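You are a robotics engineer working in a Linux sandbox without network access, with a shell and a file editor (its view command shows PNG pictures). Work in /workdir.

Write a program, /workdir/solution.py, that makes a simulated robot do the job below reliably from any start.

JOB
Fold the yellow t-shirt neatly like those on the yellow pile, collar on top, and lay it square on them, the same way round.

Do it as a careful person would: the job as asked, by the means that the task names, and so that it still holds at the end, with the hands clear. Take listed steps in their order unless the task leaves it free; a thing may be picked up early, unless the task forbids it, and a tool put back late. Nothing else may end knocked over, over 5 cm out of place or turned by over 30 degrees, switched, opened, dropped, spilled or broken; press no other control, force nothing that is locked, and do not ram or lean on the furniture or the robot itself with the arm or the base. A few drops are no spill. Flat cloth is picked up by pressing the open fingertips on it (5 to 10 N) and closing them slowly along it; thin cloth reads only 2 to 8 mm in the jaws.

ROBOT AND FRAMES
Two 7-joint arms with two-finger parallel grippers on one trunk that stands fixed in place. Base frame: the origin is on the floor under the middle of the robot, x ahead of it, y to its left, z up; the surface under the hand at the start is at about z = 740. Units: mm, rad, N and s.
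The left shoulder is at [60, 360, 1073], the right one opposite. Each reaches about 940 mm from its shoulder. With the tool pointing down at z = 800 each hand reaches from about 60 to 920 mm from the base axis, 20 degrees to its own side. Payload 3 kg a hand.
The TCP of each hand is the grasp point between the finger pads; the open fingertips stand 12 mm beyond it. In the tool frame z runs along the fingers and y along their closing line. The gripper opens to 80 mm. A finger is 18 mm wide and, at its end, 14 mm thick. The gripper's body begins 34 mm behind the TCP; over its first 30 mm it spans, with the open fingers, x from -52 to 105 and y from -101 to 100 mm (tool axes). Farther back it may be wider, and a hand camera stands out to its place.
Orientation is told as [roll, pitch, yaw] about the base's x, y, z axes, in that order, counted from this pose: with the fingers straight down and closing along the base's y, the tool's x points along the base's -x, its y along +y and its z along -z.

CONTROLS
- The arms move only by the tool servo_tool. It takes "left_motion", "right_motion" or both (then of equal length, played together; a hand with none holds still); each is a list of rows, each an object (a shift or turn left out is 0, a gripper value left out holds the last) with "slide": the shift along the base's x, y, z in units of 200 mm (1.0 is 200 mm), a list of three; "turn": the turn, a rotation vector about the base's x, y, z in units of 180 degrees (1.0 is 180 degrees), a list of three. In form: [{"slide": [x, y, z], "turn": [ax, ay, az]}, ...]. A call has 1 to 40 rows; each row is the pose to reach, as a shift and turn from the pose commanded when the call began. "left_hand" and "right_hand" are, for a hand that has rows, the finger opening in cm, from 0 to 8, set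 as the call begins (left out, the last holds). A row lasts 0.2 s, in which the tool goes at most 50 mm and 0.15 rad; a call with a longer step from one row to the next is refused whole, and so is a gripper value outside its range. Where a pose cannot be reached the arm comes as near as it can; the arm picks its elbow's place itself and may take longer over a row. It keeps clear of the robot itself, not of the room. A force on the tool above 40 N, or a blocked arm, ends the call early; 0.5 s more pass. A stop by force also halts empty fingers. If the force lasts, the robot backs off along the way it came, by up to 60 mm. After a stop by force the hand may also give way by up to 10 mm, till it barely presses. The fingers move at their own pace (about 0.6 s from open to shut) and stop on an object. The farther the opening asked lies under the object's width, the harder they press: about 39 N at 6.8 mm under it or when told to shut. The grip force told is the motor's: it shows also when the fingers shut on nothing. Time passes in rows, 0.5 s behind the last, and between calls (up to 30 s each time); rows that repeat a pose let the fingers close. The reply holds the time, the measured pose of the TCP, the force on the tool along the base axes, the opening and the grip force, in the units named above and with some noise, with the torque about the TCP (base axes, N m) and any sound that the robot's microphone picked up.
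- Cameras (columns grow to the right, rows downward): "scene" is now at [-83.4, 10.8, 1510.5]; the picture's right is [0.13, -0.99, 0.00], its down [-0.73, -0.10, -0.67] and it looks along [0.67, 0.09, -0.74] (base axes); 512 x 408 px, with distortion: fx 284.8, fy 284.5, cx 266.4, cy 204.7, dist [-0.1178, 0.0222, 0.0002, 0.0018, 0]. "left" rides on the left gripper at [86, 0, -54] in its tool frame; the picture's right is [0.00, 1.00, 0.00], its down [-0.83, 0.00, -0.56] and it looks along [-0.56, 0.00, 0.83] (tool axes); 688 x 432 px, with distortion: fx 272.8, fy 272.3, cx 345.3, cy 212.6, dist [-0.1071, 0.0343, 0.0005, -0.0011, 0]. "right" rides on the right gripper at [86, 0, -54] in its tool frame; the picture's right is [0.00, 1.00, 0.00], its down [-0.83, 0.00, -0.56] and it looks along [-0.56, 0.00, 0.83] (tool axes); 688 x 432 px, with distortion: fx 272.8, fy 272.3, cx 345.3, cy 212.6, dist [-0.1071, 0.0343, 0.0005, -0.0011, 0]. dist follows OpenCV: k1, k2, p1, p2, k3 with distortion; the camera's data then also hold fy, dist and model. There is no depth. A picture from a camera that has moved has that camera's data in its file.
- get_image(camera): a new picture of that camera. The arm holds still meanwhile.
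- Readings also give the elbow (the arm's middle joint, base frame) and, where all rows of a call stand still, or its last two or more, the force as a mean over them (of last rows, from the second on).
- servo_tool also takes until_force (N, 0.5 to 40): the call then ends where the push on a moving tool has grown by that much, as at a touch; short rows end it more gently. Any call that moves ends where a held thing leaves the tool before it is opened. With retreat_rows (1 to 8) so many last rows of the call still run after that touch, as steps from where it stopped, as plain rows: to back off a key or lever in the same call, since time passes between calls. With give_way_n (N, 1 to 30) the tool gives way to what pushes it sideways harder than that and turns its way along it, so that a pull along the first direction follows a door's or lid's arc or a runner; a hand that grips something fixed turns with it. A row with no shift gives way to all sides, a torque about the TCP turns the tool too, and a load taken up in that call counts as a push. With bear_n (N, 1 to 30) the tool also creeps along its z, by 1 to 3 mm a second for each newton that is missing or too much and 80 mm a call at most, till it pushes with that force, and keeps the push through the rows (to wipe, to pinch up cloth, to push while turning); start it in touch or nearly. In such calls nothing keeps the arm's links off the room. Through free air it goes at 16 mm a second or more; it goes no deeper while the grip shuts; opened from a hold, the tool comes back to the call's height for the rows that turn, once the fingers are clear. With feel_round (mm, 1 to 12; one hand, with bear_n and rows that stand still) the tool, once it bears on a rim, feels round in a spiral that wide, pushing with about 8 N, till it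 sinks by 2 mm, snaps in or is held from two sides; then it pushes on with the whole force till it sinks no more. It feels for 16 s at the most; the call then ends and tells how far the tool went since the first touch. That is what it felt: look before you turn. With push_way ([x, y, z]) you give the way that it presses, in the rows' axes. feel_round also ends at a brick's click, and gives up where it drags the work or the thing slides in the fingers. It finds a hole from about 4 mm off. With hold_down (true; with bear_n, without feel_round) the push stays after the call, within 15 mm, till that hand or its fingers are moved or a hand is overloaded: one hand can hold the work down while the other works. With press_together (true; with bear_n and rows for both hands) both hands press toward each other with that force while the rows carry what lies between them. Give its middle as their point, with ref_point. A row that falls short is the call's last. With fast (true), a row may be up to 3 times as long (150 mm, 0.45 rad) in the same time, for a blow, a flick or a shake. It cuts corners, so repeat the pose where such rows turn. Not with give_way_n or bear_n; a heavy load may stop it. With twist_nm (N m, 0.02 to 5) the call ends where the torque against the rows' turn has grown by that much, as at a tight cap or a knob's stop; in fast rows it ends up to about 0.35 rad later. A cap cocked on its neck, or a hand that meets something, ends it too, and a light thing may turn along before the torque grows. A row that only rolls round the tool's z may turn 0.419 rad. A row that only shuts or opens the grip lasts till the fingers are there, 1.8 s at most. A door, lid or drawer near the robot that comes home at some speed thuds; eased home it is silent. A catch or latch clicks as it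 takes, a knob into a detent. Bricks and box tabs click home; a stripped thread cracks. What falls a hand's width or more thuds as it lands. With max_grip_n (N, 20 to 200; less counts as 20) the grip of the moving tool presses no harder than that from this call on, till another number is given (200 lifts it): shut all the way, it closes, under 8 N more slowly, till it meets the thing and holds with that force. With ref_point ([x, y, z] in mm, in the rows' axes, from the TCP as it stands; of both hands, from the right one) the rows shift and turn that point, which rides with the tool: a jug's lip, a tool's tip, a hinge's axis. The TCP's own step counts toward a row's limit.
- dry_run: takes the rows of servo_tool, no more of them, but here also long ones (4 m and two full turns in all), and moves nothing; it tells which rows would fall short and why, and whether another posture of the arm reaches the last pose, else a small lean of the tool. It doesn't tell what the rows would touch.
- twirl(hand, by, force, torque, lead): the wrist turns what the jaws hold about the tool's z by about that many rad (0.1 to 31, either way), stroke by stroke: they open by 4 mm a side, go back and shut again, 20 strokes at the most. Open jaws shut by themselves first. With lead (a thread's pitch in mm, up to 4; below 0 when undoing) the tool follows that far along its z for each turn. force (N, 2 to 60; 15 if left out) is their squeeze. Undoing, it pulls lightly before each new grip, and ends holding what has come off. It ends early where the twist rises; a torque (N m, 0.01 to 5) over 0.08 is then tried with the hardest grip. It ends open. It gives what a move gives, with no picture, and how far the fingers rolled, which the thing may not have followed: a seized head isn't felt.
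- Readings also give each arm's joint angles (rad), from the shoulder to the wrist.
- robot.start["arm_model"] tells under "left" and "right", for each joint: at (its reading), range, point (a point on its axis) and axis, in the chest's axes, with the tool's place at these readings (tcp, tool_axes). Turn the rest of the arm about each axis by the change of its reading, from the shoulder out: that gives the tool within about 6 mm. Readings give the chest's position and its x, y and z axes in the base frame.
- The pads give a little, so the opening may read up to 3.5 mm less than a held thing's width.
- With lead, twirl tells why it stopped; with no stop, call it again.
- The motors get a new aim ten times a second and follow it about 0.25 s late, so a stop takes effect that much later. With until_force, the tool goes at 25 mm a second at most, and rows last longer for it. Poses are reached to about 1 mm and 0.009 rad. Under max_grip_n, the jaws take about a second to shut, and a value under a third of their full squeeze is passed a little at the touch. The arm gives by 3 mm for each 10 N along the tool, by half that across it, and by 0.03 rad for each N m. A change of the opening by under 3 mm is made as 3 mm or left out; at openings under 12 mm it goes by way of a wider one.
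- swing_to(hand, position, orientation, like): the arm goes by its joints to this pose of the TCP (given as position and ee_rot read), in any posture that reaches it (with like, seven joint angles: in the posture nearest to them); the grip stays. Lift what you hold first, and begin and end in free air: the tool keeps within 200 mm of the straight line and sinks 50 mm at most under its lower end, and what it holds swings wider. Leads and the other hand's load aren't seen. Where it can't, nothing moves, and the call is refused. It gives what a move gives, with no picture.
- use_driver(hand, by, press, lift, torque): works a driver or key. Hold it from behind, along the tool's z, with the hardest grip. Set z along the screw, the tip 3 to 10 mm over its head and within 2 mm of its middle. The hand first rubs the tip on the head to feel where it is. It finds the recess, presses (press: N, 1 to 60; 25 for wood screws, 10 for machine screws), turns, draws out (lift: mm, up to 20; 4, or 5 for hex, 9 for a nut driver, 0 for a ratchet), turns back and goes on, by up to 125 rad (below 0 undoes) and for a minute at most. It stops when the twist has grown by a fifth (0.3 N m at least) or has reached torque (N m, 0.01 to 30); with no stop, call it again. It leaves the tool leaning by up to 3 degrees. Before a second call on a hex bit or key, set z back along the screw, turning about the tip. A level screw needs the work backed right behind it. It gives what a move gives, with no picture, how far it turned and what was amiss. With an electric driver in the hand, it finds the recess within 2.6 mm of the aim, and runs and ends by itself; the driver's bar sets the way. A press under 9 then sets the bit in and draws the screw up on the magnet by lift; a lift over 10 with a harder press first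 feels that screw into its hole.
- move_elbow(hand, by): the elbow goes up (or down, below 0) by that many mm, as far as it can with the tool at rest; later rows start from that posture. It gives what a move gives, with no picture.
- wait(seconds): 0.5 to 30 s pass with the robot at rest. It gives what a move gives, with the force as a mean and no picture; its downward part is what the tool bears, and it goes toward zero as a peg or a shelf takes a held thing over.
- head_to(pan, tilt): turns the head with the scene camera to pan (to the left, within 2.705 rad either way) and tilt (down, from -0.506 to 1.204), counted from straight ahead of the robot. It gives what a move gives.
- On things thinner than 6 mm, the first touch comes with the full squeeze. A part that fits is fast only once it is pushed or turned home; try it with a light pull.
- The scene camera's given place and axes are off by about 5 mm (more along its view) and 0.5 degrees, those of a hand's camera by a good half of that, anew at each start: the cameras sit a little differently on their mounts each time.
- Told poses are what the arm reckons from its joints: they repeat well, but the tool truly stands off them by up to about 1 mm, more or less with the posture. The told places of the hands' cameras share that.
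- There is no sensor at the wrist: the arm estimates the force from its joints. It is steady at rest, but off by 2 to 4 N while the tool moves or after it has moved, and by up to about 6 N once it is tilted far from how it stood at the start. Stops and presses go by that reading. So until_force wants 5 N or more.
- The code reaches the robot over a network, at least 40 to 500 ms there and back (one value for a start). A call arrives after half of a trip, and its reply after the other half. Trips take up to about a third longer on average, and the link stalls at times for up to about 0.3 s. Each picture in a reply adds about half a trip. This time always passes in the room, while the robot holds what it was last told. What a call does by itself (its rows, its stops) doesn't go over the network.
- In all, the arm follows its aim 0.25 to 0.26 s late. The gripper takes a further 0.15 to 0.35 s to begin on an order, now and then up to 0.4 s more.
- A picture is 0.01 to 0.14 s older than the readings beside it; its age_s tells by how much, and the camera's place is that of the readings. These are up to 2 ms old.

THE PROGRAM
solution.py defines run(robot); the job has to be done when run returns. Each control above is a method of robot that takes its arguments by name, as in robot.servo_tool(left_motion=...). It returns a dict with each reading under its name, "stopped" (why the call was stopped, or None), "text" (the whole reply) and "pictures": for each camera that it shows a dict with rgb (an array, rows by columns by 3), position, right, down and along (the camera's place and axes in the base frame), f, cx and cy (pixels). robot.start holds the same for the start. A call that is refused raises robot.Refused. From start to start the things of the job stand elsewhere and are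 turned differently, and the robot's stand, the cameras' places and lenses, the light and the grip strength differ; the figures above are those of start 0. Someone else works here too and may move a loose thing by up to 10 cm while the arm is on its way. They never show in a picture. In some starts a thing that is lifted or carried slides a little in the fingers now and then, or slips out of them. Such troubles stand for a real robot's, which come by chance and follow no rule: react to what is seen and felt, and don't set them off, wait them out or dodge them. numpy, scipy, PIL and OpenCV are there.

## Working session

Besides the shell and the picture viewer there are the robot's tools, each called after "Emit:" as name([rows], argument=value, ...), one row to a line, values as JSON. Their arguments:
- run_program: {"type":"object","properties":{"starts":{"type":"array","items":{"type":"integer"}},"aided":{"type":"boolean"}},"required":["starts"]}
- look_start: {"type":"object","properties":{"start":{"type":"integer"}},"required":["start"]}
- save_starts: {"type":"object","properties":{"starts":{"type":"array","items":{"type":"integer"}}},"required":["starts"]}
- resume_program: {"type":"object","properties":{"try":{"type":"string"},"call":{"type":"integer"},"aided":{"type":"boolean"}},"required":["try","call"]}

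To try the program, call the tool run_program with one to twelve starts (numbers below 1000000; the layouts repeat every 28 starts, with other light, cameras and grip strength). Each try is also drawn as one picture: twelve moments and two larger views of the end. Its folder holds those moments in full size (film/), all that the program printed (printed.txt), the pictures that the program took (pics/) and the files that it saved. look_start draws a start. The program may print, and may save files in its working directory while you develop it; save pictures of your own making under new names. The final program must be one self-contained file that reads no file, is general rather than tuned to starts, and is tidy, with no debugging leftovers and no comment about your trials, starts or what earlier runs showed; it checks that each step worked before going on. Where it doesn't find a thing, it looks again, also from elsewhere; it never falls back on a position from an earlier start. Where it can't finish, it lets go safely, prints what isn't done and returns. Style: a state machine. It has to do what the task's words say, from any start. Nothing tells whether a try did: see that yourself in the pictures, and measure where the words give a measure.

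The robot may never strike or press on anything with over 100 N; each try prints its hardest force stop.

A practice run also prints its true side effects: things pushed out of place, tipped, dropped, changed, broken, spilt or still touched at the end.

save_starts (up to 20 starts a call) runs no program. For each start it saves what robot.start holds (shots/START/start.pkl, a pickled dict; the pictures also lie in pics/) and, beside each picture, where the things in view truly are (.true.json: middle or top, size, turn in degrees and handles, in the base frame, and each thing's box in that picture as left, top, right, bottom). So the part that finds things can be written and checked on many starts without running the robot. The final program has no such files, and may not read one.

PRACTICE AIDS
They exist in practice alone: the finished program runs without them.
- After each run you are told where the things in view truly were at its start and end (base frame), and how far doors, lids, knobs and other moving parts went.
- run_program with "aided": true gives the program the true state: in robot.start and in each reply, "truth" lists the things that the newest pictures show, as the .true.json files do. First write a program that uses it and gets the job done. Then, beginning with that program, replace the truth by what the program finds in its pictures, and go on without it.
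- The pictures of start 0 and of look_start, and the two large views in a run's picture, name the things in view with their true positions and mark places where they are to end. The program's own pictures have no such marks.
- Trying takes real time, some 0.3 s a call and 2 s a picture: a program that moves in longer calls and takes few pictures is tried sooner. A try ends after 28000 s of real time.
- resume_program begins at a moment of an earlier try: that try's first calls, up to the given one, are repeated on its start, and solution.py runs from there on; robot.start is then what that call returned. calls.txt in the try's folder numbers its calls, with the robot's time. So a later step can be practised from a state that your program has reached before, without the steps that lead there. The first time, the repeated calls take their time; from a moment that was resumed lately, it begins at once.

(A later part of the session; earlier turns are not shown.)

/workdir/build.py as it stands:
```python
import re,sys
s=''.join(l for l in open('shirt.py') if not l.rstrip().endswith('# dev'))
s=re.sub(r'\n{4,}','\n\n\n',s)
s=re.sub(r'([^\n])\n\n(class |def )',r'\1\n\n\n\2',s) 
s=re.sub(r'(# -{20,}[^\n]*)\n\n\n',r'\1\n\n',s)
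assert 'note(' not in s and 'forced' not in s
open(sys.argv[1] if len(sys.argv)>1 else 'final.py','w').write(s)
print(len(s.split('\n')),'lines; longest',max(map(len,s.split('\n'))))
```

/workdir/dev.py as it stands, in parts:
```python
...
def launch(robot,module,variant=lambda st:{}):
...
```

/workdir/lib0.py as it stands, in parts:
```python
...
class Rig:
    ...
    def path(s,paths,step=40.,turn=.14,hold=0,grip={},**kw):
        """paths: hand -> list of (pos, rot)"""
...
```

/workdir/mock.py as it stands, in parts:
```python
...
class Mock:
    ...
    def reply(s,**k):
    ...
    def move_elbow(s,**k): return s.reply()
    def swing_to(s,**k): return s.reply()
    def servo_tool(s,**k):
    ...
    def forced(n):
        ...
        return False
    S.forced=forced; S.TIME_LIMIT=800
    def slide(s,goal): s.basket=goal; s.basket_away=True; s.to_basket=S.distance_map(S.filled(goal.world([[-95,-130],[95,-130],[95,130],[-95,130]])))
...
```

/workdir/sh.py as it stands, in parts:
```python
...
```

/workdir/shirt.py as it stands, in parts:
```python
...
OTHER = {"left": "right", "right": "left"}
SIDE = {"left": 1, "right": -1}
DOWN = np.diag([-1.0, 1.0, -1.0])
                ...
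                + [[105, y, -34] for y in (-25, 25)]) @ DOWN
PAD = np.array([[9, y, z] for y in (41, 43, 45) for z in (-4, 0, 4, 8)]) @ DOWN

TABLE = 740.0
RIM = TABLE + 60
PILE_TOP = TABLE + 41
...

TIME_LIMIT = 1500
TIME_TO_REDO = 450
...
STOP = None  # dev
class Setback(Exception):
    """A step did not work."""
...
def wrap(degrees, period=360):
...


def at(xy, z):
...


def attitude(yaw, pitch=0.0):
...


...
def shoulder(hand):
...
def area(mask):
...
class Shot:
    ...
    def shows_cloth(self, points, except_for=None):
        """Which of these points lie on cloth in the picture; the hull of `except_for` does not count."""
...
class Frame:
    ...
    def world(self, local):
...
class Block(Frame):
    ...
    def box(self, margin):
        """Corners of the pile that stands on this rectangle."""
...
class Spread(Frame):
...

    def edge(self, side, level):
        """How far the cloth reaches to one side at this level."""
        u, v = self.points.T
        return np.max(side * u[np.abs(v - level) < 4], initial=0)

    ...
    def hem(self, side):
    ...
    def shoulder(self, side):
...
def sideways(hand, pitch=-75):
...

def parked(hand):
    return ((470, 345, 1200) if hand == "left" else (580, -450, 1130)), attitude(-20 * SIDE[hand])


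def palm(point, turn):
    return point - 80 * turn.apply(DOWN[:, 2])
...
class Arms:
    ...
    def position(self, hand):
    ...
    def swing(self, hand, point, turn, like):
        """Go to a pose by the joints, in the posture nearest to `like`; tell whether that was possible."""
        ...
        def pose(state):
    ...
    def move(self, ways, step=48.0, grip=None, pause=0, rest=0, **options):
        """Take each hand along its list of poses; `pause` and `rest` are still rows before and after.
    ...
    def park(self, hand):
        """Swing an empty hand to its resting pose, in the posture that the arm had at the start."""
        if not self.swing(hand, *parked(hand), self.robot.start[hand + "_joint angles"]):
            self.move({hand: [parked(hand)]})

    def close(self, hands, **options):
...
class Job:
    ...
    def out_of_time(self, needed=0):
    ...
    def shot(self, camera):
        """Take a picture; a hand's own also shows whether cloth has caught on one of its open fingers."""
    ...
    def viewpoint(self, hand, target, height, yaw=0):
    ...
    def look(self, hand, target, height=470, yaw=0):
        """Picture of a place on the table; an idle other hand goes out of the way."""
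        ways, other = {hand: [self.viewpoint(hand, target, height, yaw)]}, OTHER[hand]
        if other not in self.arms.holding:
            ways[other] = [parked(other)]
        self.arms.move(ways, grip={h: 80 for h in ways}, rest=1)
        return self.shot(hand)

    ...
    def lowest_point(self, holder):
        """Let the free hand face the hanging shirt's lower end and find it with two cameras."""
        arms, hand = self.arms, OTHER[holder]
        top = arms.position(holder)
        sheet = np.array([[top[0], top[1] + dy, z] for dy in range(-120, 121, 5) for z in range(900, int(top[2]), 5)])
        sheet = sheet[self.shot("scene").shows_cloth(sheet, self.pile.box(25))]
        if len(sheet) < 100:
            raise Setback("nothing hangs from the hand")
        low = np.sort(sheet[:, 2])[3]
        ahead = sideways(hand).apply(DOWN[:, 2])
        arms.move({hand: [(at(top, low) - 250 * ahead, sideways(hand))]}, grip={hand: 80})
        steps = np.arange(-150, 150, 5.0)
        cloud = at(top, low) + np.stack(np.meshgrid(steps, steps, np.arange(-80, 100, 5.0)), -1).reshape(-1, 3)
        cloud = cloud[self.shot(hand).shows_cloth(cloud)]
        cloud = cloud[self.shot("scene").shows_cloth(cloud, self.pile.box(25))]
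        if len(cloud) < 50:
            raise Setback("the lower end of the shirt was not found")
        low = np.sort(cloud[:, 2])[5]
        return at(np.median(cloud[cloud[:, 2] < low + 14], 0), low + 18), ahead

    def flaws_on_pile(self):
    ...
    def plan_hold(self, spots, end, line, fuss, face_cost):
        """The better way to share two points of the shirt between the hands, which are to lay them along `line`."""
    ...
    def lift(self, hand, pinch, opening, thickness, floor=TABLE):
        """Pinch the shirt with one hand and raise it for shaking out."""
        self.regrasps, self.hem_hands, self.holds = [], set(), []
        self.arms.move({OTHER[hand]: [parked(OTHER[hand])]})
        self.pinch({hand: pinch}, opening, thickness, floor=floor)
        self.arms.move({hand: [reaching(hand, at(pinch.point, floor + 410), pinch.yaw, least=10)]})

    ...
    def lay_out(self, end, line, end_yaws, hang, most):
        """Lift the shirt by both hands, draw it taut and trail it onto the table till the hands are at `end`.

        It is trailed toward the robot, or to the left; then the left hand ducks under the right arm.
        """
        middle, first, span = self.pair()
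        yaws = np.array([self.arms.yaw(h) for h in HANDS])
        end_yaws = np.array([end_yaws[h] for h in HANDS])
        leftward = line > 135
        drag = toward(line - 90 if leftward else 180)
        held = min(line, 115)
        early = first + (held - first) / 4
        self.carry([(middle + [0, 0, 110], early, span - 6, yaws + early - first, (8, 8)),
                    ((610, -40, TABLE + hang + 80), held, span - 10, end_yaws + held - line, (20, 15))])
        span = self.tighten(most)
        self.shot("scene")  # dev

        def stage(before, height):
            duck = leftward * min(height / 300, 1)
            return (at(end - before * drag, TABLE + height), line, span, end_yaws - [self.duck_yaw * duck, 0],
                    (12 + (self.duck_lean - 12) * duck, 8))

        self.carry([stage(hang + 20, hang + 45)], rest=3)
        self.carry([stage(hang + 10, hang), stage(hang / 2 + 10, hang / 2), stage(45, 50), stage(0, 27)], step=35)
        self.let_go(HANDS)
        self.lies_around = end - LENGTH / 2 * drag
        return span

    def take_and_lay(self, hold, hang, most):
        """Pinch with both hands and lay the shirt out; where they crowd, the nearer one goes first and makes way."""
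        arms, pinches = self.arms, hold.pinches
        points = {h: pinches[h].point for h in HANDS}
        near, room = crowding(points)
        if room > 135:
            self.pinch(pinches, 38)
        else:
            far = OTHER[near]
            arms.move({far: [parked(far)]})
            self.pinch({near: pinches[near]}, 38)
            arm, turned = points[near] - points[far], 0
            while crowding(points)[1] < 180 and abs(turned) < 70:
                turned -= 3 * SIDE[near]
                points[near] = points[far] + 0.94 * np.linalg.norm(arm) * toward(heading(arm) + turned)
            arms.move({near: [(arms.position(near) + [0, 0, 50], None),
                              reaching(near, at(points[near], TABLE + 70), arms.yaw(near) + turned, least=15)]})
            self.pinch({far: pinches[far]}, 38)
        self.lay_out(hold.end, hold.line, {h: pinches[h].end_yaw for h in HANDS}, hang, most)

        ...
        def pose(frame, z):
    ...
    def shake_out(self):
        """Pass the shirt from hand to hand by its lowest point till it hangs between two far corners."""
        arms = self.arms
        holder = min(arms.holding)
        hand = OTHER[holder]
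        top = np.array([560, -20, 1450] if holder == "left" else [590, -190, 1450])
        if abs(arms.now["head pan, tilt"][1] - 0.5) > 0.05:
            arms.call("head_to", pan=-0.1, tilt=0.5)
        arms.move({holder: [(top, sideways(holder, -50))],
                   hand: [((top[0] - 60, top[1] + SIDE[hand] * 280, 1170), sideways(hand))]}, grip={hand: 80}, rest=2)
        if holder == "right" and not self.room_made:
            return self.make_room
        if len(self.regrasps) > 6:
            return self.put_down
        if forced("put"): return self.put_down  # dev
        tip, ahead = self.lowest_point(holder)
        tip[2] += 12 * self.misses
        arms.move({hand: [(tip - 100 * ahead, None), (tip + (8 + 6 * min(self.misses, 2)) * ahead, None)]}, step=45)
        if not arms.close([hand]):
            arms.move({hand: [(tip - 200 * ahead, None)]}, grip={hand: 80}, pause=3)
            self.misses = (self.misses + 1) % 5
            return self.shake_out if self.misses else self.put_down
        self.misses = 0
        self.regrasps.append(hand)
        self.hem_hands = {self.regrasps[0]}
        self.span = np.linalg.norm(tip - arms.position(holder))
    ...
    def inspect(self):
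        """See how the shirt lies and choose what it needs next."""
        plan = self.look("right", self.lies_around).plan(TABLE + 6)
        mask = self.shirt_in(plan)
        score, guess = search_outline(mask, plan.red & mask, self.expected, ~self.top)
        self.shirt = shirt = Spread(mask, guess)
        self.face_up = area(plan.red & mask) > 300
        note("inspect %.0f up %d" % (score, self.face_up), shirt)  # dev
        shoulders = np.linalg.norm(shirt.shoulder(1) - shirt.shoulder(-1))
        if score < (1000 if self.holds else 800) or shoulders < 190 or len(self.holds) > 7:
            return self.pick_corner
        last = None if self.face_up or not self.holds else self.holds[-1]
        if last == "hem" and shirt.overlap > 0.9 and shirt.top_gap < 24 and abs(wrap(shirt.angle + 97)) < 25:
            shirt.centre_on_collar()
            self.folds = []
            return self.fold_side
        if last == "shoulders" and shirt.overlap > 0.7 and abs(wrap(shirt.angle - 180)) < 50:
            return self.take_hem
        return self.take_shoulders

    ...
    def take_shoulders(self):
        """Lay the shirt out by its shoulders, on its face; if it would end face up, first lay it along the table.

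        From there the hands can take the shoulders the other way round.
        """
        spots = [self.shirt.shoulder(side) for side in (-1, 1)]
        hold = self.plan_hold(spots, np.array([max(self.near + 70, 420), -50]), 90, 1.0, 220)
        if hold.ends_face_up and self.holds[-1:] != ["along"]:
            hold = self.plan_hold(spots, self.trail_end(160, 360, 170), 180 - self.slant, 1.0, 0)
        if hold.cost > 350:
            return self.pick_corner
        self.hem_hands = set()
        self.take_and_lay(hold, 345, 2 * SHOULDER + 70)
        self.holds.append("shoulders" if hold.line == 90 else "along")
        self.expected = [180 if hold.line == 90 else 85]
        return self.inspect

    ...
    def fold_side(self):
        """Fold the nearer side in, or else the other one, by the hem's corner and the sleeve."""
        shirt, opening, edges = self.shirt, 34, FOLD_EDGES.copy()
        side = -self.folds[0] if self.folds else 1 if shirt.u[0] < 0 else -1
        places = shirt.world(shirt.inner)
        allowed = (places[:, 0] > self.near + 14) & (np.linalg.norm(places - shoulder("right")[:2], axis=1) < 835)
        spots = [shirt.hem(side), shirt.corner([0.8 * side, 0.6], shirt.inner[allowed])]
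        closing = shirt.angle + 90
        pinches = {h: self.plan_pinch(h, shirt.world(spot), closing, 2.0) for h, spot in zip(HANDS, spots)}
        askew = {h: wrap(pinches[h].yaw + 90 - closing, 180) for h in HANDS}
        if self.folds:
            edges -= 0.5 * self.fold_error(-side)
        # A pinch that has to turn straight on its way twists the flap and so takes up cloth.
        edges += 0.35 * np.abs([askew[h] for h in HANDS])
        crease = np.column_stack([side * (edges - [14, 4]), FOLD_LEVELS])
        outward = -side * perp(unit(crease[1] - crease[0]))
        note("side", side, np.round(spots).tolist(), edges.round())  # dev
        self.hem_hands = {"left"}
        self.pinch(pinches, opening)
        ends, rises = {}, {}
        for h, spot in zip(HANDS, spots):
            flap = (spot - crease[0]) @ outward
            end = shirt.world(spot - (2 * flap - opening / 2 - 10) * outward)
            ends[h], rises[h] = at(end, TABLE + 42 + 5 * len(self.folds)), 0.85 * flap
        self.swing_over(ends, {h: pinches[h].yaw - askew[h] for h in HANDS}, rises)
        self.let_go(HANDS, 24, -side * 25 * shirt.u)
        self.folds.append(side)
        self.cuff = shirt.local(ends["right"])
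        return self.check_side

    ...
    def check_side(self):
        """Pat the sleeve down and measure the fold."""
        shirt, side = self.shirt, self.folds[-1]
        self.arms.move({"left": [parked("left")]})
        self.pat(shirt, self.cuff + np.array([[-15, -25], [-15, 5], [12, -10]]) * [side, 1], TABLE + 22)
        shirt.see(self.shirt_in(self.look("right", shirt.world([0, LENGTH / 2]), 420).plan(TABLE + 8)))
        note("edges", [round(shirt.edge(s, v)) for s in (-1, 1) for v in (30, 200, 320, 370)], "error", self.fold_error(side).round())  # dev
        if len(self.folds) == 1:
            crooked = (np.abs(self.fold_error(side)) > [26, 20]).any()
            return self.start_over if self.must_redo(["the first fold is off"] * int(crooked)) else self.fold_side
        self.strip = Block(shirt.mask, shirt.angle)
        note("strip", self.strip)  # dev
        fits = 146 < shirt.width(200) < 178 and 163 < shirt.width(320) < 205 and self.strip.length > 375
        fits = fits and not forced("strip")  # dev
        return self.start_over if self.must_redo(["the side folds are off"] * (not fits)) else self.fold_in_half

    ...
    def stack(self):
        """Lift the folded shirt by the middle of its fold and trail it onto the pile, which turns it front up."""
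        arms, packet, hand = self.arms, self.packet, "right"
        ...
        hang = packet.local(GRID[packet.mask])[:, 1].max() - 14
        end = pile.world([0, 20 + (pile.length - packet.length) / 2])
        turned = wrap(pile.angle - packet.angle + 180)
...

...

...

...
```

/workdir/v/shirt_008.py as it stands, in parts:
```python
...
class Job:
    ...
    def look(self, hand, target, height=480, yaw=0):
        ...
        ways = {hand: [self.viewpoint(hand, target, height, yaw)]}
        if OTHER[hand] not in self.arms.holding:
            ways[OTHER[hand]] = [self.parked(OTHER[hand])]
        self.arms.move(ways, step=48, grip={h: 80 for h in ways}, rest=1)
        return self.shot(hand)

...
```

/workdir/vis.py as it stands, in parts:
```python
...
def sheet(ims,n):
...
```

```bash
cd /workdir; cp shirt.py shirt_017.py; python - <<'E'
s=open('shirt.py').read()
def rep(a,b,n=1):
    global s
    assert s.count(a)==n,(a,s.count(a)); s=s.replace(a,b)
rep('TIME_LIMIT = 1500','TIME_LIMIT = 2000')
rep('''PAD = np.array([[9, y, z] for y in (41, 43, 45) for z in (-4, 0, 4, 8)]) @ DOWN
''','''PAD = np.array([[9, y, z] for y in (41, 43, 45) for z in (-4, 0, 4, 8)]) @ DOWN
PARK_POINT = {"left": (470, 345, 1200), "right": (580, -450, 1130)}
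PARK_JOINTS = {"left": (0, -0.47, 0, 2.22, 0, 1.4, -0.35), "right": (-0.1, -0.1, -0.05, 2.03, 0, 1.2, -0.52)}
''')
rep('''def parked(hand):
    return ((470, 345, 1200) if hand == "left" else (580, -450, 1130)), attitude(-20 * SIDE[hand])


''','')
rep('''        """Swing an empty hand to its resting pose, in the posture that the arm had at the start."""
        if not self.swing(hand, *parked(hand), self.robot.start[hand + "_joint angles"]):
            self.move({hand: [parked(hand)]})
''','''        """Swing an empty hand out of the way by its joints, which leaves the elbow over the shoulder."""
        point, turn = PARK_POINT[hand], attitude(-20 * SIDE[hand])
        if np.linalg.norm(self.position(hand) - point) > 10 and not self.swing(hand, point, turn, PARK_JOINTS[hand]):
            self.move({hand: [(point, turn)]})
''')
rep('''        ways, other = {hand: [self.viewpoint(hand, target, height, yaw)]}, OTHER[hand]
        if other not in self.arms.holding:
            ways[other] = [parked(other)]
        self.arms.move(ways, grip={h: 80 for h in ways}, rest=1)
''','''        if OTHER[hand] not in self.arms.holding:
            self.arms.park(OTHER[hand])
        self.arms.move({hand: [self.viewpoint(hand, target, height, yaw)]}, grip={hand: 80}, rest=1)
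''')
rep('self.arms.move({OTHER[hand]: [parked(OTHER[hand])]})','self.arms.park(OTHER[hand])',2)
rep('arms.move({far: [parked(far)]})','arms.park(far)')
rep('self.arms.move({"left": [parked("left")]})','self.arms.park("left")')
rep('''        """Let the free hand face the hanging shirt's lower end and find it with two cameras."""
        arms, hand = self.arms, OTHER[holder]
''','''        """Let the free hand face the hanging shirt's lower end, and find that from three points of view."""
        arms, hand, pile = self.arms, OTHER[holder], self.pile.box(25)
''')
rep('shows_cloth(sheet, self.pile.box(25))','shows_cloth(sheet, pile)')
rep('''        low = np.sort(sheet[:, 2])[3]
        ahead = sideways(hand).apply(DOWN[:, 2])
        arms.move({hand: [(at(top, low) - 250 * ahead, sideways(hand))]}, grip={hand: 80})
        steps = np.arange(-150, 150, 5.0)
        cloud = at(top, low) + np.stack(np.meshgrid(steps, steps, np.arange(-80, 100, 5.0)), -1).reshape(-1, 3)
        cloud = cloud[self.shot(hand).shows_cloth(cloud)]
        cloud = cloud[self.shot("scene").shows_cloth(cloud, self.pile.box(25))]
        if len(cloud) < 50:
            raise Setback("the lower end of the shirt was not found")
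        low = np.sort(cloud[:, 2])[5]
        return at(np.median(cloud[cloud[:, 2] < low + 14], 0), low + 18), ahead
''','''        rough = at(top, np.sort(sheet[:, 2])[3])
        ahead = sideways(hand).apply(DOWN[:, 2])
        steps = np.arange(-150, 150, 5.0)
        cloud = rough + np.stack(np.meshgrid(steps, steps, np.arange(-80, 100, 5.0)), -1).reshape(-1, 3)
        for aside in (130, 0):
            arms.move({hand: [(rough - 250 * ahead + [aside, 0, 0], sideways(hand))]}, grip={hand: 80}, rest=1)
            cloud = cloud[self.shot(hand).shows_cloth(cloud, pile)]
        cloud = cloud[self.shot("scene").shows_cloth(cloud, pile)]
        if len(cloud) < 50:
            raise Setback("the lower end of the shirt was not found")
        low = cloud[np.argsort(cloud[:, 2])[3]]
        end = cloud[(cloud[:, 2] < low[2] + 14) & (np.linalg.norm(cloud - low, axis=1) < 45)]
        return at(np.median(end, 0), low[2] + 16), ahead
''')
rep('hand: [((top[0] - 60, top[1] + SIDE[hand] * 280, 1170), sideways(hand))]}','hand: [((top[0], top[1] + SIDE[hand] * 280, 1170), sideways(hand))]}')
rep('(tip + (8 + 6 * min(self.misses, 2)) * ahead, None)]}, step=45)','(tip + (12 + 6 * min(self.misses, 2)) * ahead, None)]})')
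rep('''                    ((610, -40, TABLE + hang + 80), held, span - 10, end_yaws + held - line, (20, 15))])''','''                    (raised, held, span - 10, end_yaws + held - line, (20, 15))])''')
rep('''        early = first + (held - first) / 4
''','''        early = first + (held - first) / 4
        raised = (620 if leftward else 680, -40, TABLE + hang + 80)
''')
rep('''        if score < (1000 if self.holds else 800) or shoulders < 190 or len(self.holds) > 7:
            return self.pick_corner
        last = None if self.face_up or not self.holds else self.holds[-1]
        if last == "hem" and shirt.overlap > 0.9 and shirt.top_gap < 24 and abs(wrap(shirt.angle + 97)) < 25:
''','''        stuck = len(self.holds) > 8 or self.holds[-2:] == ["shoulders"] * 2 and shirt.overlap < 0.7
        if score < (1000 if self.holds else 800) or shoulders < 190 or stuck:
            return self.pick_corner
        last = None if self.face_up or not self.holds else self.holds[-1]
        flat = shirt.is_flat(strict=self.holds.count("hem") < 2 and not self.out_of_time(TIME_TO_REDO))
        if last == "hem" and flat and abs(wrap(shirt.angle + 97)) < 25:
''')
rep('''    def edge(self, side, level):
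''','''    def is_flat(self, strict):
        """Whether the shirt fills its outline; strictly, with no corner tucked under and no wave across it."""
        if not strict:
            return self.overlap > 0.9 and self.top_gap < 24
        tucked = max(self.hem(side)[1] for side in (-1, 1)) > 27
        return self.overlap > 0.935 and self.top_gap < 17 and not tucked and area(self.mask) > 126000

    def edge(self, side, level):
''')
rep('edges += 0.35 *','edges += 0.25 *')
rep('end = pile.world([0, 20 + (pile.length - packet.length) / 2])','end = pile.world([-3, 21 + (pile.length - packet.length) / 2])')
open('shirt.py','w').write(s)
E
grep -n "parked" shirt.py; python build.py; sed -n 1,80p hybrid.py
```

```text
1369 lines; longest 118
"""Dev: real (or mock) arms, imagined shirt."""
import inspect,numpy as np,shirt as S
def caller(): return [f.function for f in inspect.stack(0)]
def install(angle,face):
    W=dict(F=None,up=face)
    S.Arms.has_cloth=lambda s,h:s.now[h+'_finger_gap']<30
    real_close=S.Arms.close
    def close(s,hands,**k):
        if k: s.move({h:[(s.position(h)+[0,0,5],None)] for h in hands})
        return real_close(s,hands)
    S.Arms.close=close
    J=S.Job; real_shot=J.shot; real_lay=J.lay_out; real_pinch=J.pinch
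    rect=lambda w,a,b:np.array([[-w,a],[w,a],[w,b],[-w,b]],float)
    class Fake:
        def __init__(s,job): s.job=job; s.c=caller()
        def shows_cloth(s,p,*a):
            t=s.job.arms.position(min(s.job.arms.holding)); L=440 if s.job.regrasps else 250
            return (np.linalg.norm(p[:,:2]-t[:2],axis=1)<30)&(p[:,2]>t[2]-L)
        def plan(s,z):
            j=s.job; s.red=np.zeros(S.GRID.shape[:2],bool); F=W['F']
            if 'find_corner' in s.c:
                if len(j.arms.holding)==2: W['ends']=[j.arms.position(h)[:2] for h in S.HANDS]
                l,r=W['ends']; s.cloth=S.filled([l,r,r*.6+l*.4+[230,0]])
            elif 'inspect' in s.c or 'search' in s.c:
                if F is None: F=S.Frame((450,-50),0)
                s.cloth=S.filled(F.world(S.OUTLINE))
                if W['up']: s.red=S.filled(F.world(rect(40,230,260)))
            elif 'check_side' in s.c:
                o=S.OUTLINE.copy()
                e=65+26*(o[:,1]-10)/325
                if len(j.folds)==2: o[:,0]=np.clip(o[:,0],-e,e)
                else: side=1 if F.u[0]<0 else -1; o[:,0]=side*np.minimum(o[:,0]*side,e)
                s.cloth=S.filled(F.world(o))
            elif 'check_packet' in s.c: s.cloth=S.filled(F.world(rect(85,195,410)))
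            return s
    def shot(s,cam):
        c=caller()
        if any(n in c for n in('survey','make_room','return_basket','stack','flaws_on_pile')) and cam!='scene': return real_shot(s,cam)
        return Fake(s)
    def pinch(s,pinches,*a,**k):
        if 'lift' in caller(): W['F']=None
        if W['F'] is not None:
            for h,p in pinches.items(): W[h]=W['F'].local(p.point)
        return real_pinch(s,pinches,*a,**k)
    def lay(s,end,line,*a):
        r=real_lay(s,end,line,*a); drag=90 if line>135 else 180
        if 'find_corner' in caller():
            W['F']=S.Frame(end+[150,-180],angle) if angle>50 else S.Frame(end+[150,180],angle) if angle<-50 else S.Frame(end-[10,0],angle)
            if abs(angle)>50: W['F']=S.Frame(end+[205,0]-165*S.toward(angle),angle)
        else:
            v=(W['left'][1]+W['right'][1])/2; a=drag if v>200 else drag+180
            W['F']=F=S.Frame(end-v*S.toward(a),a)
            if np.sign(F.u@S.toward(line))!=np.sign(W['left'][0]): W['up']=not W['up']
        return r
    def pick_up(s):
        s.arms.move({'left':[S.reaching('left',S.at(s.heap,960),0)]}); s.arms.close(['left']); s.regrasps=[]; s.lifted=True
        return s.shake_out
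    real_t=J.tighten; J.tighten=lambda s,most:real_t(s,most-(45 if 'take_and_lay' in caller() else 0))
    J.shot=shot; J.lay_out=lay; J.pinch=pinch; J.pick_up=pick_up
```

```bash
cd /workdir; python - <<'E'
s=open('shirt.py').read()
a='''        if last == "hem" and flat and'''
s=s.replace(a,'''        flat = flat and not (last == "hem" and forced("flat"))  # dev\n'''+a)
open('shirt.py','w').write(s)
m=open('mock.py').read()
m=m.replace("def swing_to(s,**k): return s.reply()","def swing_to(s,hand,position,orientation,like):\n        s.pose[hand]=(np.array(position),Rot.from_euler('xyz',orientation)); s.t+=2.3; return s.reply()").replace("S.TIME_LIMIT=800","S.TIME_LIMIT=900")
open('mock.py','w').write(m)
E
for a in "0 70 1" "3 70 1" "13 70 1" "22 70 1" "26 70 1" "16 10 1" "21 70 1" "7 70 1"; do set -- $a; timeout 550 python mock.py $a flat > /tmp/m_$1.txt 2>&1 & done; wait; for f in /tmp/m_*.txt; do head -n 16 $f | cut -c1-200; done
```

```text
===== ['0', '70', '1', 'flat']
# holds [(654, False), (175, True)] line 90
# holds [(670, True), (194, False)] line 170
# pinch left [881.  87.] cost 65 yaw -200 pitch 30 end -10
# holds [(44, True), (6, False)] line 90
# holds [(81, False)] line 170
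# pinch right [ 833. -191.] cost 47 yaw 120 pitch 10 end 200
# holds [(1063, True), (116, False)] line 90
# holds [(78, False)] line 170
   UNREACH ['move', 'let_go', 'fold_side'] left 719 [715.  29. 892.] [-20.   2. -90.]
# pinch left [823.  45.] cost 77 yaw -60 pitch -18 end -60
# pinch right [ 886. -266.] cost 120 yaw 135 pitch 30 end 135
Not neat: it is creased.
# holds [(654, True), (175, False)] line 90
# pinch left [881.  87.] cost 65 yaw -200 pitch 30 end -90
# holds [(81, False)] line 170
===== ['13', '70', '1', 'flat']
# holds [(338, False), (162, True)] line 90
# pinch left [557. 184.] cost 52 yaw -50 pitch 26 end -120
# pinch right [826.  88.] cost 286 yaw 205 pitch 30 end 135
   UNREACH ['move', 'pinch', 'pinch'] right 730 [826.  88. 759.] [   0.   30. -155.]
   UNREACH ['move', 'stay', 'pinch'] right 730 [826.  88. 759.] [   0.   30. -155.]
   UNREACH ['move', 'close', 'pinch'] right 729 [826.  88. 764.] [   0.   30. -155.]
   UNREACH ['move', 'stay', 'close'] right 729 [826.  88. 764.] [   0.   30. -155.]
   UNREACH ['move', 'carry', 'lay_out'] right 719 [821.  81. 786.] [  -2.   28. -159.]
# holds [(13, False)] line 170
# holds [(274, True), (50, False)] line 90
# holds [(13, False)] line 170
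Not neat: it is creased.
# holds [(338, True), (162, False)] line 90
# pinch right [557. 184.] cost 52 yaw -50 pitch 26 end 60
# holds [(13, False)] line 170
===== ['16', '10', '1', 'flat']
# holds [(93, False)] line 90
# pinch right [ 870. -130.] cost 86 yaw 160 pitch 30 end 150
# holds [(208, False)] line 177
# pinch left [883.  93.] cost 115 yaw -195 pitch 30 end -108
# pinch right [ 883. -191.] cost 93 yaw 150 pitch 30 end 222
# holds [(1078, True), (177, False)] line 90
# pinch left [ 539. -328.] cost 84 yaw -45 pitch -18 end -135
# holds [(208, False)] line 177
# pinch left [883.  93.] cost 115 yaw -195 pitch 30 end -108
# pinch right [ 883. -191.] cost 93 yaw 150 pitch 30 end 222
   UNREACH ['move', 'let_go', 'fold_side'] left 717 [715.   5. 892.] [-17.   2. -90.]
# pinch left [823.  21.] cost 122 yaw -45 pitch -18 end -45
# pinch right [ 889. -288.] cost 114 yaw 135 pitch 30 end 135
Done: the shirt lies folded and square on the pile, collar on top.
time 388.3999999999999
===== ['21', '70', '1', 'flat']
# holds [(342, False), (168, True)] line 90
# pinch left [557. 184.] cost 56 yaw -20 pitch 30 end -90
# pinch right [826.  88.] cost 286 yaw 205 pitch 30 end 135
   UNREACH ['move', 'pinch', 'pinch'] right 730 [826.  88. 759.] [   0.   30. -155.]
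   UNREACH ['move', 'stay', 'pinch'] right 730 [826.  88. 759.] [   0.   30. -155.]
   UNREACH ['move', 'close', 'pinch'] right 729 [826.  88. 764.] [   0.   30. -155.]
   UNREACH ['move', 'stay', 'close'] right 729 [826.  88. 764.] [   0.   30. -155.]
   UNREACH ['move', 'carry', 'lay_out'] right 721 [822.  82. 782.] [  -2.   29. -158.]
# holds [(38, False)] line 170
# holds [(741, True), (61, False)] line 90
# holds [(38, False)] line 170
# pinch right [ 868. -196.] cost 104 yaw 45 pitch -18 end 45
Not neat: it is creased, it lies too far along the pile.
# holds [(342, True), (168, False)] line 90
# pinch right [557. 184.] cost 58 yaw -20 pitch 26 end 90
===== ['22', '70', '1', 'flat']
# holds [(341, False), (165, True)] line 90
# pinch left [557. 184.] cost 56 yaw -50 pitch 30 end -120
# pinch right [826.  88.] cost 286 yaw 205 pitch 30 end 135
   UNREACH ['move', 'pinch', 'pinch'] right 730 [826.  88. 759.] [   0.   30. -155.]
   UNREACH ['move', 'stay', 'pinch'] right 730 [826.  88. 759.] [   0.   30. -155.]
   UNREACH ['move', 'close', 'pinch'] right 729 [826.  88. 764.] [   0.   30. -155.]
   UNREACH ['move', 'stay', 'close'] right 729 [826.  88. 764.] [   0.   30. -155.]
   UNREACH ['move', 'carry', 'lay_out'] right 721 [822.  82. 782.] [  -2.   29. -158.]
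# holds [(13, False)] line 170
# holds [(274, True), (50, False)] line 90
# holds [(13, False)] line 170
Done: the shirt lies folded and square on the pile, collar on top.
time 385.4000000000001
===== ['26', '70', '1', 'flat']
Setback in survey: the cloth has caught on a finger of the right hand.
# SETBACK the cloth has caught on a finger of the right hand
Setback in survey: the shirt and the pile were not both found.
# SETBACK the shirt and the pile were not both found
Setback in survey: the shirt and the pile were not both found.
# SETBACK the shirt and the pile were not both found
Setback in survey: list index out of range.
# SETBACK Traceback (most recent call last):
  File "/workdir/shirt.py", line 1375, in step
    return state()
  File "/workdir/shirt.py", line 970, in survey
    plan = self.shot("right").plan(TABLE)
           ~~~~~~~~~^^^^^^^^^
  File "/workdir/hybrid.py", line 38, in shot
    if any(n in c for n in('survey','make_room','return_basket','stack','flaws_on_pile')) and cam!='scene': return real_shot(s,cam)
===== ['3', '70', '1', 'flat']
# holds [(342, False), (168, True)] line 90
# pinch left [557. 184.] cost 56 yaw -20 pitch 30 end -90
# pinch right [826.  88.] cost 286 yaw 205 pitch 30 end 135
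   UNREACH ['move', 'pinch', 'pinch'] right 730 [826.  88. 759.] [   0.   30. -155.]
   UNREACH ['move', 'stay', 'pinch'] right 730 [826.  88. 759.] [   0.   30. -155.]
   UNREACH ['move', 'close', 'pinch'] right 729 [826.  88. 764.] [   0.   30. -155.]
   UNREACH ['move', 'stay', 'close'] right 729 [826.  88. 764.] [   0.   30. -155.]
   UNREACH ['move', 'carry', 'lay_out'] right 721 [822.  82. 782.] [  -2.   29. -158.]
# holds [(38, False)] line 170
# holds [(709, True), (59, False)] line 90
# holds [(38, False)] line 170
# pinch right [ 866. -192.] cost 104 yaw 45 pitch -18 end 45
Not neat: it is creased.
# holds [(342, True), (168, False)] line 90
# pinch right [557. 184.] cost 58 yaw -20 pitch 26 end 90
===== ['7', '70', '1', 'flat']
# holds [(338, False), (162, True)] line 90
# pinch left [557. 184.] cost 52 yaw -50 pitch 26 end -120
# pinch right [826.  88.] cost 286 yaw 205 pitch 30 end 135
   UNREACH ['move', 'pinch', 'pinch'] right 730 [826.  88. 759.] [   0.   30. -155.]
   UNREACH ['move', 'stay', 'pinch'] right 730 [826.  88. 759.] [   0.   30. -155.]
   UNREACH ['move', 'close', 'pinch'] right 729 [826.  88. 764.] [   0.   30. -155.]
   UNREACH ['move', 'stay', 'close'] right 729 [826.  88. 764.] [   0.   30. -155.]
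   UNREACH ['move', 'carry', 'lay_out'] right 719 [821.  81. 786.] [  -2.   28. -159.]
# holds [(13, False)] line 170
# holds [(274, True), (50, False)] line 90
# holds [(13, False)] line 170
Not neat: it is creased.
# holds [(338, True), (162, False)] line 90
# pinch right [557. 184.] cost 52 yaw -50 pitch 26 end 60
# holds [(13, False)] line 170
```

```bash
cd /workdir; python - <<'E'
s=open('shirt.py').read()
a='''        hold = self.plan_hold(spots, np.array([max(self.near + 70, 420), -50]), 90, 1.0, 220)
        if hold.ends_face_up and self.holds[-1:] != ["along"]:
'''
b='''        along = self.holds[-1:] == ["along"]
        hold = self.plan_hold(spots, np.array([max(self.near + 70, 420), -50]), 90, 1.0, 300 if along else 110)
        if hold.ends_face_up and not along:
'''
assert a in s; open('shirt.py','w').write(s.replace(a,b))
E
cat > solution.py <<'E'
import sys
sys.path.insert(0,'/workdir')
import shirt,dev
F={157:['flat'],172:['flat'],163:['flat'],169:['strip']}
def run(robot):
    dev.launch(robot,shirt,lambda st:dict(STOP=620,force=F.get(st,[])))
E
python build.py; timeout 300 python mock.py 22 70 1 flat | tail -12
```

```text
1370 lines; longest 118
===== ['22', '70', '1', 'flat']
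# holds [(341, False), (165, True)] line 90
# holds [(339, True), (174, False)] line 170
# pinch right [557. 184.] cost 64 yaw -20 pitch 26 end 170
# holds [(16, True), (6, False)] line 90
# holds [(13, False)] line 170
# holds [(288, True), (53, False)] line 90
# holds [(13, False)] line 170
Done: the shirt lies folded and square on the pile, collar on top.
time 434.70000000000016
```

Emit:
run_program(starts=[157,164,165,167,169,170,172,173,154,155,161,163], aided=true)

```text
start 157: the program ran to its end; ended at 537 s after 223 calls; force stops 0; side effects: none; picture: runs/018_start157/film.png
truly, at the start (base frame, mm): yellow t-shirt middle [616.0, 210.0, 778.0], its own corners (two of the hem, then the upper outer ends) [[587.0, 186.0, 746.0], [608.0, 242.0, 746.0], [604.0, 302.0, 746.0], [649.0, 160.0, 746.0]], the middle of its top edge [634.0, 251.0, 792.0], 18% lying open; felt basket middle [611.0, 221.0, 770.0], turned -100.0 degrees
truly, at the end (base frame, mm): yellow t-shirt middle [511.0, -549.0, 795.0], its own corners (two of the hem, then the upper outer ends) [[569.0, -570.0, 787.0], [559.0, -521.0, 784.0], [589.0, -548.0, 784.0], [534.0, -520.0, 792.0]], the middle of its top edge [622.0, -485.0, 783.0], 28% lying open; felt basket middle [612.0, 226.0, 770.0], turned -101.0 degrees; folded yellow t-shirt middle [530.0, -538.0, 771.0], turned -62.0 degrees; folded yellow t-shirt middle [533.0, -549.0, 750.0], turned -65.0 degrees
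Done: the shirt lies folded and square on the pile, collar on top.

start 164: the program ran to its end; ended at 415 s after 204 calls; force stops 0; side effects: none; picture: runs/018_start164/film.png
truly, at the start (base frame, mm): yellow t-shirt middle [594.0, 236.0, 778.0], its own corners (two of the hem, then the upper outer ends) [[584.0, 201.0, 746.0], [570.0, 259.0, 746.0], [533.0, 306.0, 746.0], [650.0, 213.0, 746.0]], the middle of its top edge [586.0, 280.0, 792.0], 18% lying open; felt basket middle [584.0, 243.0, 770.0], turned -67.0 degrees
truly, at the end (base frame, mm): yellow t-shirt middle [468.0, -469.0, 795.0], its own corners (two of the hem, then the upper outer ends) [[520.0, -489.0, 795.0], [549.0, -462.0, 799.0], [494.0, -505.0, 802.0], [519.0, -401.0, 799.0]], the middle of its top edge [584.0, -457.0, 790.0], 25% lying open; folded yellow t-shirt middle [495.0, -463.0, 771.0], turned -79.0 degrees; felt basket middle [585.0, 239.0, 770.0], turned -66.0 degrees; folded yellow t-shirt middle [497.0, -465.0, 750.0], turned -81.0 degrees
Setback in find_corner: zero-size array to reduction operation maximum which has no identity.
Done: the shirt lies folded and square on the pile, collar on top.

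start 165: the program ran to its end; ended at 634 s after 281 calls; force stops 0; side effects: none; picture: runs/018_start165/film.png
truly, at the start (base frame, mm): yellow t-shirt middle [609.0, 146.0, 778.0], its own corners (two of the hem, then the upper outer ends) [[587.0, 116.0, 746.0], [594.0, 175.0, 746.0], [576.0, 233.0, 746.0], [653.0, 105.0, 746.0]], the middle of its top edge [617.0, 189.0, 792.0], 19% lying open; felt basket middle [602.0, 156.0, 770.0], turned -87.0 degrees
truly, at the end (base frame, mm): yellow t-shirt middle [574.0, -58.0, 746.0], its own corners (two of the hem, then the upper outer ends) [[631.0, -311.0, 758.0], [420.0, -213.0, 768.0], [400.0, 137.0, 754.0], [799.0, -53.0, 743.0]], the middle of its top edge [652.0, 104.0, 742.0], 88% lying open; felt basket middle [604.0, 366.0, 770.0], turned -90.0 degrees
Not neat: it lies askew.
Not done: the shirt does not lie folded on the pile.
Not done: the basket is not back in its place.

start 167: the program ran to its end; ended at 565 s after 249 calls; force stops 0; side effects: none; picture: runs/018_start167/film.png
truly, at the start (base frame, mm): yellow t-shirt middle [630.0, 227.0, 778.0], its own corners (two of the hem, then the upper outer ends) [[602.0, 202.0, 746.0], [620.0, 259.0, 746.0], [612.0, 318.0, 746.0], [666.0, 179.0, 746.0]], the middle of its top edge [645.0, 269.0, 792.0], 19% lying open; felt basket middle [624.0, 238.0, 770.0], turned -97.0 degrees
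truly, at the end (base frame, mm): yellow t-shirt middle [595.0, -523.0, 795.0], its own corners (two of the hem, then the upper outer ends) [[647.0, -556.0, 790.0], [661.0, -535.0, 786.0], [663.0, -570.0, 786.0], [652.0, -461.0, 794.0]], the middle of its top edge [720.0, -535.0, 783.0], 27% lying open; felt basket middle [624.0, 241.0, 770.0], turned -97.0 degrees; folded yellow t-shirt middle [612.0, -529.0, 771.0], turned -98.0 degrees; folded yellow t-shirt middle [610.0, -543.0, 750.0], turned -101.0 degrees
Done: the shirt lies folded and square on the pile, collar on top.

start 169: the program ran to its end; ended at 633 s after 288 calls; force stops 0; side effects: none; picture: runs/018_start169/film.png
truly, at the start (base frame, mm): yellow t-shirt middle [600.0, 200.0, 778.0], its own corners (two of the hem, then the upper outer ends) [[584.0, 167.0, 746.0], [580.0, 226.0, 746.0], [552.0, 280.0, 746.0], [651.0, 167.0, 746.0]], the middle of its top edge [601.0, 244.0, 792.0], 18% lying open; felt basket middle [592.0, 209.0, 770.0], turned -77.0 degrees
truly, at the end (base frame, mm): yellow t-shirt middle [584.0, -546.0, 795.0], its own corners (two of the hem, then the upper outer ends) [[639.0, -548.0, 789.0], [630.0, -495.0, 784.0], [661.0, -556.0, 784.0], [620.0, -470.0, 787.0]], the middle of its top edge [699.0, -492.0, 783.0], 28% lying open; folded yellow t-shirt middle [597.0, -540.0, 771.0], turned -63.0 degrees; folded yellow t-shirt middle [599.0, -551.0, 750.0], turned -65.0 degrees
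Not neat: the side folds are off.
Done: the shirt lies folded and square on the pile, collar on top.
Not done: the basket is not back in its place.

start 170: the program ran to its end; ended at 431 s after 200 calls; force stops 0; side effects: none; picture: runs/018_start170/film.png
truly, at the start (base frame, mm): yellow t-shirt middle [698.0, 123.0, 778.0], its own corners (two of the hem, then the upper outer ends) [[682.0, 90.0, 746.0], [678.0, 149.0, 746.0], [649.0, 202.0, 746.0], [749.0, 91.0, 746.0]], the middle of its top edge [698.0, 167.0, 792.0], 19% lying open; felt basket middle [690.0, 132.0, 770.0], turned -76.0 degrees
truly, at the end (base frame, mm): yellow t-shirt middle [584.0, -653.0, 795.0], its own corners (two of the hem, then the upper outer ends) [[628.0, -638.0, 794.0], [660.0, -617.0, 799.0], [664.0, -685.0, 791.0], [624.0, -631.0, 804.0]], the middle of its top edge [676.0, -610.0, 783.0], 26% lying open; felt basket middle [689.0, 144.0, 770.0], turned -76.0 degrees; folded yellow t-shirt middle [592.0, -649.0, 771.0], turned -62.0 degrees; folded yellow t-shirt middle [594.0, -661.0, 750.0], turned -65.0 degrees
Setback in shake_out: the cloth has caught on a finger of the right hand.
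Done: the shirt lies folded and square on the pile, collar on top.

start 172: the program ran to its end; ended at 661 s after 290 calls; force stops 0; side effects: none; picture: runs/018_start172/film.png
truly, at the start (base frame, mm): yellow t-shirt middle [704.0, 139.0, 778.0], its own corners (two of the hem, then the upper outer ends) [[677.0, 114.0, 746.0], [694.0, 171.0, 746.0], [686.0, 230.0, 746.0], [741.0, 92.0, 746.0]], the middle of its top edge [719.0, 181.0, 792.0], 19% lying open; felt basket middle [699.0, 150.0, 770.0], turned -96.0 degrees
truly, at the end (base frame, mm): yellow t-shirt middle [610.0, -34.0, 745.0], its own corners (two of the hem, then the upper outer ends) [[809.0, -213.0, 753.0], [845.0, 84.0, 750.0], [561.0, 203.0, 741.0], [466.0, -254.0, 747.0]], the middle of its top edge [440.0, -2.0, 742.0], 90% lying open; folded yellow t-shirt middle [613.0, -542.0, 771.0], turned -107.0 degrees; felt basket middle [699.0, 396.0, 770.0], turned -90.0 degrees; folded yellow t-shirt middle [608.0, -549.0, 750.0], turned -110.0 degrees
Not neat: the side folds are off.
Not done: the shirt does not lie folded on the pile.
Not done: the basket is not back in its place.

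start 173: the program ran to its end; ended at 501 s after 197 calls; force stops 0; side effects: none; picture: runs/018_start173/film.png
truly, at the start (base frame, mm): yellow t-shirt middle [698.0, 141.0, 778.0], its own corners (two of the hem, then the upper outer ends) [[692.0, 104.0, 746.0], [670.0, 159.0, 746.0], [627.0, 202.0, 746.0], [756.0, 125.0, 746.0]], the middle of its top edge [684.0, 183.0, 792.0], 18% lying open; felt basket middle [687.0, 146.0, 770.0], turned -59.0 degrees
truly, at the end (base frame, mm): yellow t-shirt middle [580.0, -688.0, 795.0], its own corners (two of the hem, then the upper outer ends) [[614.0, -721.0, 796.0], [652.0, -691.0, 785.0], [629.0, -755.0, 787.0], [649.0, -653.0, 792.0]], the middle of its top edge [697.0, -707.0, 784.0], 27% lying open; felt basket middle [682.0, 158.0, 770.0], turned -59.0 degrees; folded yellow t-shirt middle [593.0, -690.0, 771.0], turned -97.0 degrees
Done: the shirt lies folded and square on the pile, collar on top.

start 154: the program ran to its end; ended at 404 s after 167 calls; force stops 0; side effects: none; picture: runs/018_start154/film.png
truly, at the start (base frame, mm): yellow t-shirt middle [689.0, 99.0, 778.0], its own corners (two of the hem, then the upper outer ends) [[659.0, 78.0, 746.0], [683.0, 132.0, 746.0], [683.0, 192.0, 746.0], [719.0, 48.0, 746.0]], the middle of its top edge [709.0, 139.0, 792.0], 19% lying open; felt basket middle [685.0, 111.0, 770.0], turned -104.0 degrees
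truly, at the end (base frame, mm): yellow t-shirt middle [766.0, -652.0, 795.0], its own corners (two of the hem, then the upper outer ends) [[804.0, -698.0, 787.0], [841.0, -680.0, 783.0], [810.0, -721.0, 794.0], [839.0, -623.0, 784.0]], the middle of its top edge [870.0, -703.0, 783.0], 27% lying open; felt basket middle [688.0, 119.0, 770.0], turned -104.0 degrees
Done: the shirt lies folded and square on the pile, collar on top.

start 155: the program ran to its end; ended at 436 s after 192 calls; force stops 0; side effects: none; picture: runs/018_start155/film.png
truly, at the start (base frame, mm): yellow t-shirt middle [664.0, 236.0, 778.0], its own corners (two of the hem, then the upper outer ends) [[642.0, 206.0, 746.0], [649.0, 265.0, 746.0], [631.0, 323.0, 746.0], [708.0, 194.0, 746.0]], the middle of its top edge [672.0, 279.0, 792.0], 19% lying open; felt basket middle [657.0, 246.0, 770.0], turned -87.0 degrees
truly, at the end (base frame, mm): yellow t-shirt middle [688.0, -529.0, 795.0], its own corners (two of the hem, then the upper outer ends) [[746.0, -534.0, 790.0], [746.0, -483.0, 784.0], [758.0, -513.0, 796.0], [724.0, -457.0, 787.0]], the middle of its top edge [799.0, -489.0, 783.0], 27% lying open; felt basket middle [657.0, 246.0, 770.0], turned -88.0 degrees; folded yellow t-shirt middle [702.0, -516.0, 771.0], turned -66.0 degrees; folded yellow t-shirt middle [704.0, -525.0, 750.0], turned -69.0 degrees
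Done: the shirt lies folded and square on the pile, collar on top.

start 161: the program ran to its end; ended at 590 s after 258 calls; force stops 0; side effects: none; picture: runs/018_start161/film.png
truly, at the start (base frame, mm): yellow t-shirt middle [643.0, 171.0, 778.0], its own corners (two of the hem, then the upper outer ends) [[627.0, 138.0, 746.0], [623.0, 198.0, 746.0], [595.0, 251.0, 746.0], [694.0, 139.0, 746.0]], the middle of its top edge [643.0, 216.0, 792.0], 19% lying open; felt basket middle [635.0, 180.0, 770.0], turned -76.0 degrees
truly, at the end (base frame, mm): yellow t-shirt middle [749.0, -636.0, 795.0], its own corners (two of the hem, then the upper outer ends) [[804.0, -684.0, 793.0], [848.0, -651.0, 787.0], [778.0, -704.0, 795.0], [817.0, -589.0, 794.0]], the middle of its top edge [860.0, -660.0, 783.0], 26% lying open; felt basket middle [632.0, 196.0, 770.0], turned -76.0 degrees; folded yellow t-shirt middle [766.0, -636.0, 771.0], turned -99.0 degrees
Setback in fold_side: a hand fell short of its goal.
Done: the shirt lies folded and square on the pile, collar on top.

start 163: the program ran to its end; ended at 512 s after 233 calls; force stops 0; side effects: none; picture: runs/018_start163/film.png
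truly, at the start (base frame, mm): yellow t-shirt middle [559.0, 126.0, 778.0], its own corners (two of the hem, then the upper outer ends) [[529.0, 104.0, 746.0], [554.0, 158.0, 746.0], [555.0, 219.0, 746.0], [588.0, 73.0, 746.0]], the middle of its top edge [581.0, 165.0, 792.0], 18% lying open; felt basket middle [556.0, 137.0, 770.0], turned -105.0 degrees
truly, at the end (base frame, mm): yellow t-shirt middle [549.0, -664.0, 794.0], its own corners (two of the hem, then the upper outer ends) [[600.0, -703.0, 793.0], [632.0, -666.0, 786.0], [591.0, -730.0, 790.0], [619.0, -636.0, 794.0]], the middle of its top edge [664.0, -698.0, 789.0], 27% lying open; felt basket middle [558.0, 142.0, 770.0], turned -105.0 degrees; folded yellow t-shirt middle [567.0, -664.0, 771.0], turned -104.0 degrees; folded yellow t-shirt middle [563.0, -674.0, 750.0], turned -106.0 degrees
Setback in find_corner: the cloth slipped out of the left hand.
Done: the shirt lies folded and square on the pile, collar on top.
```

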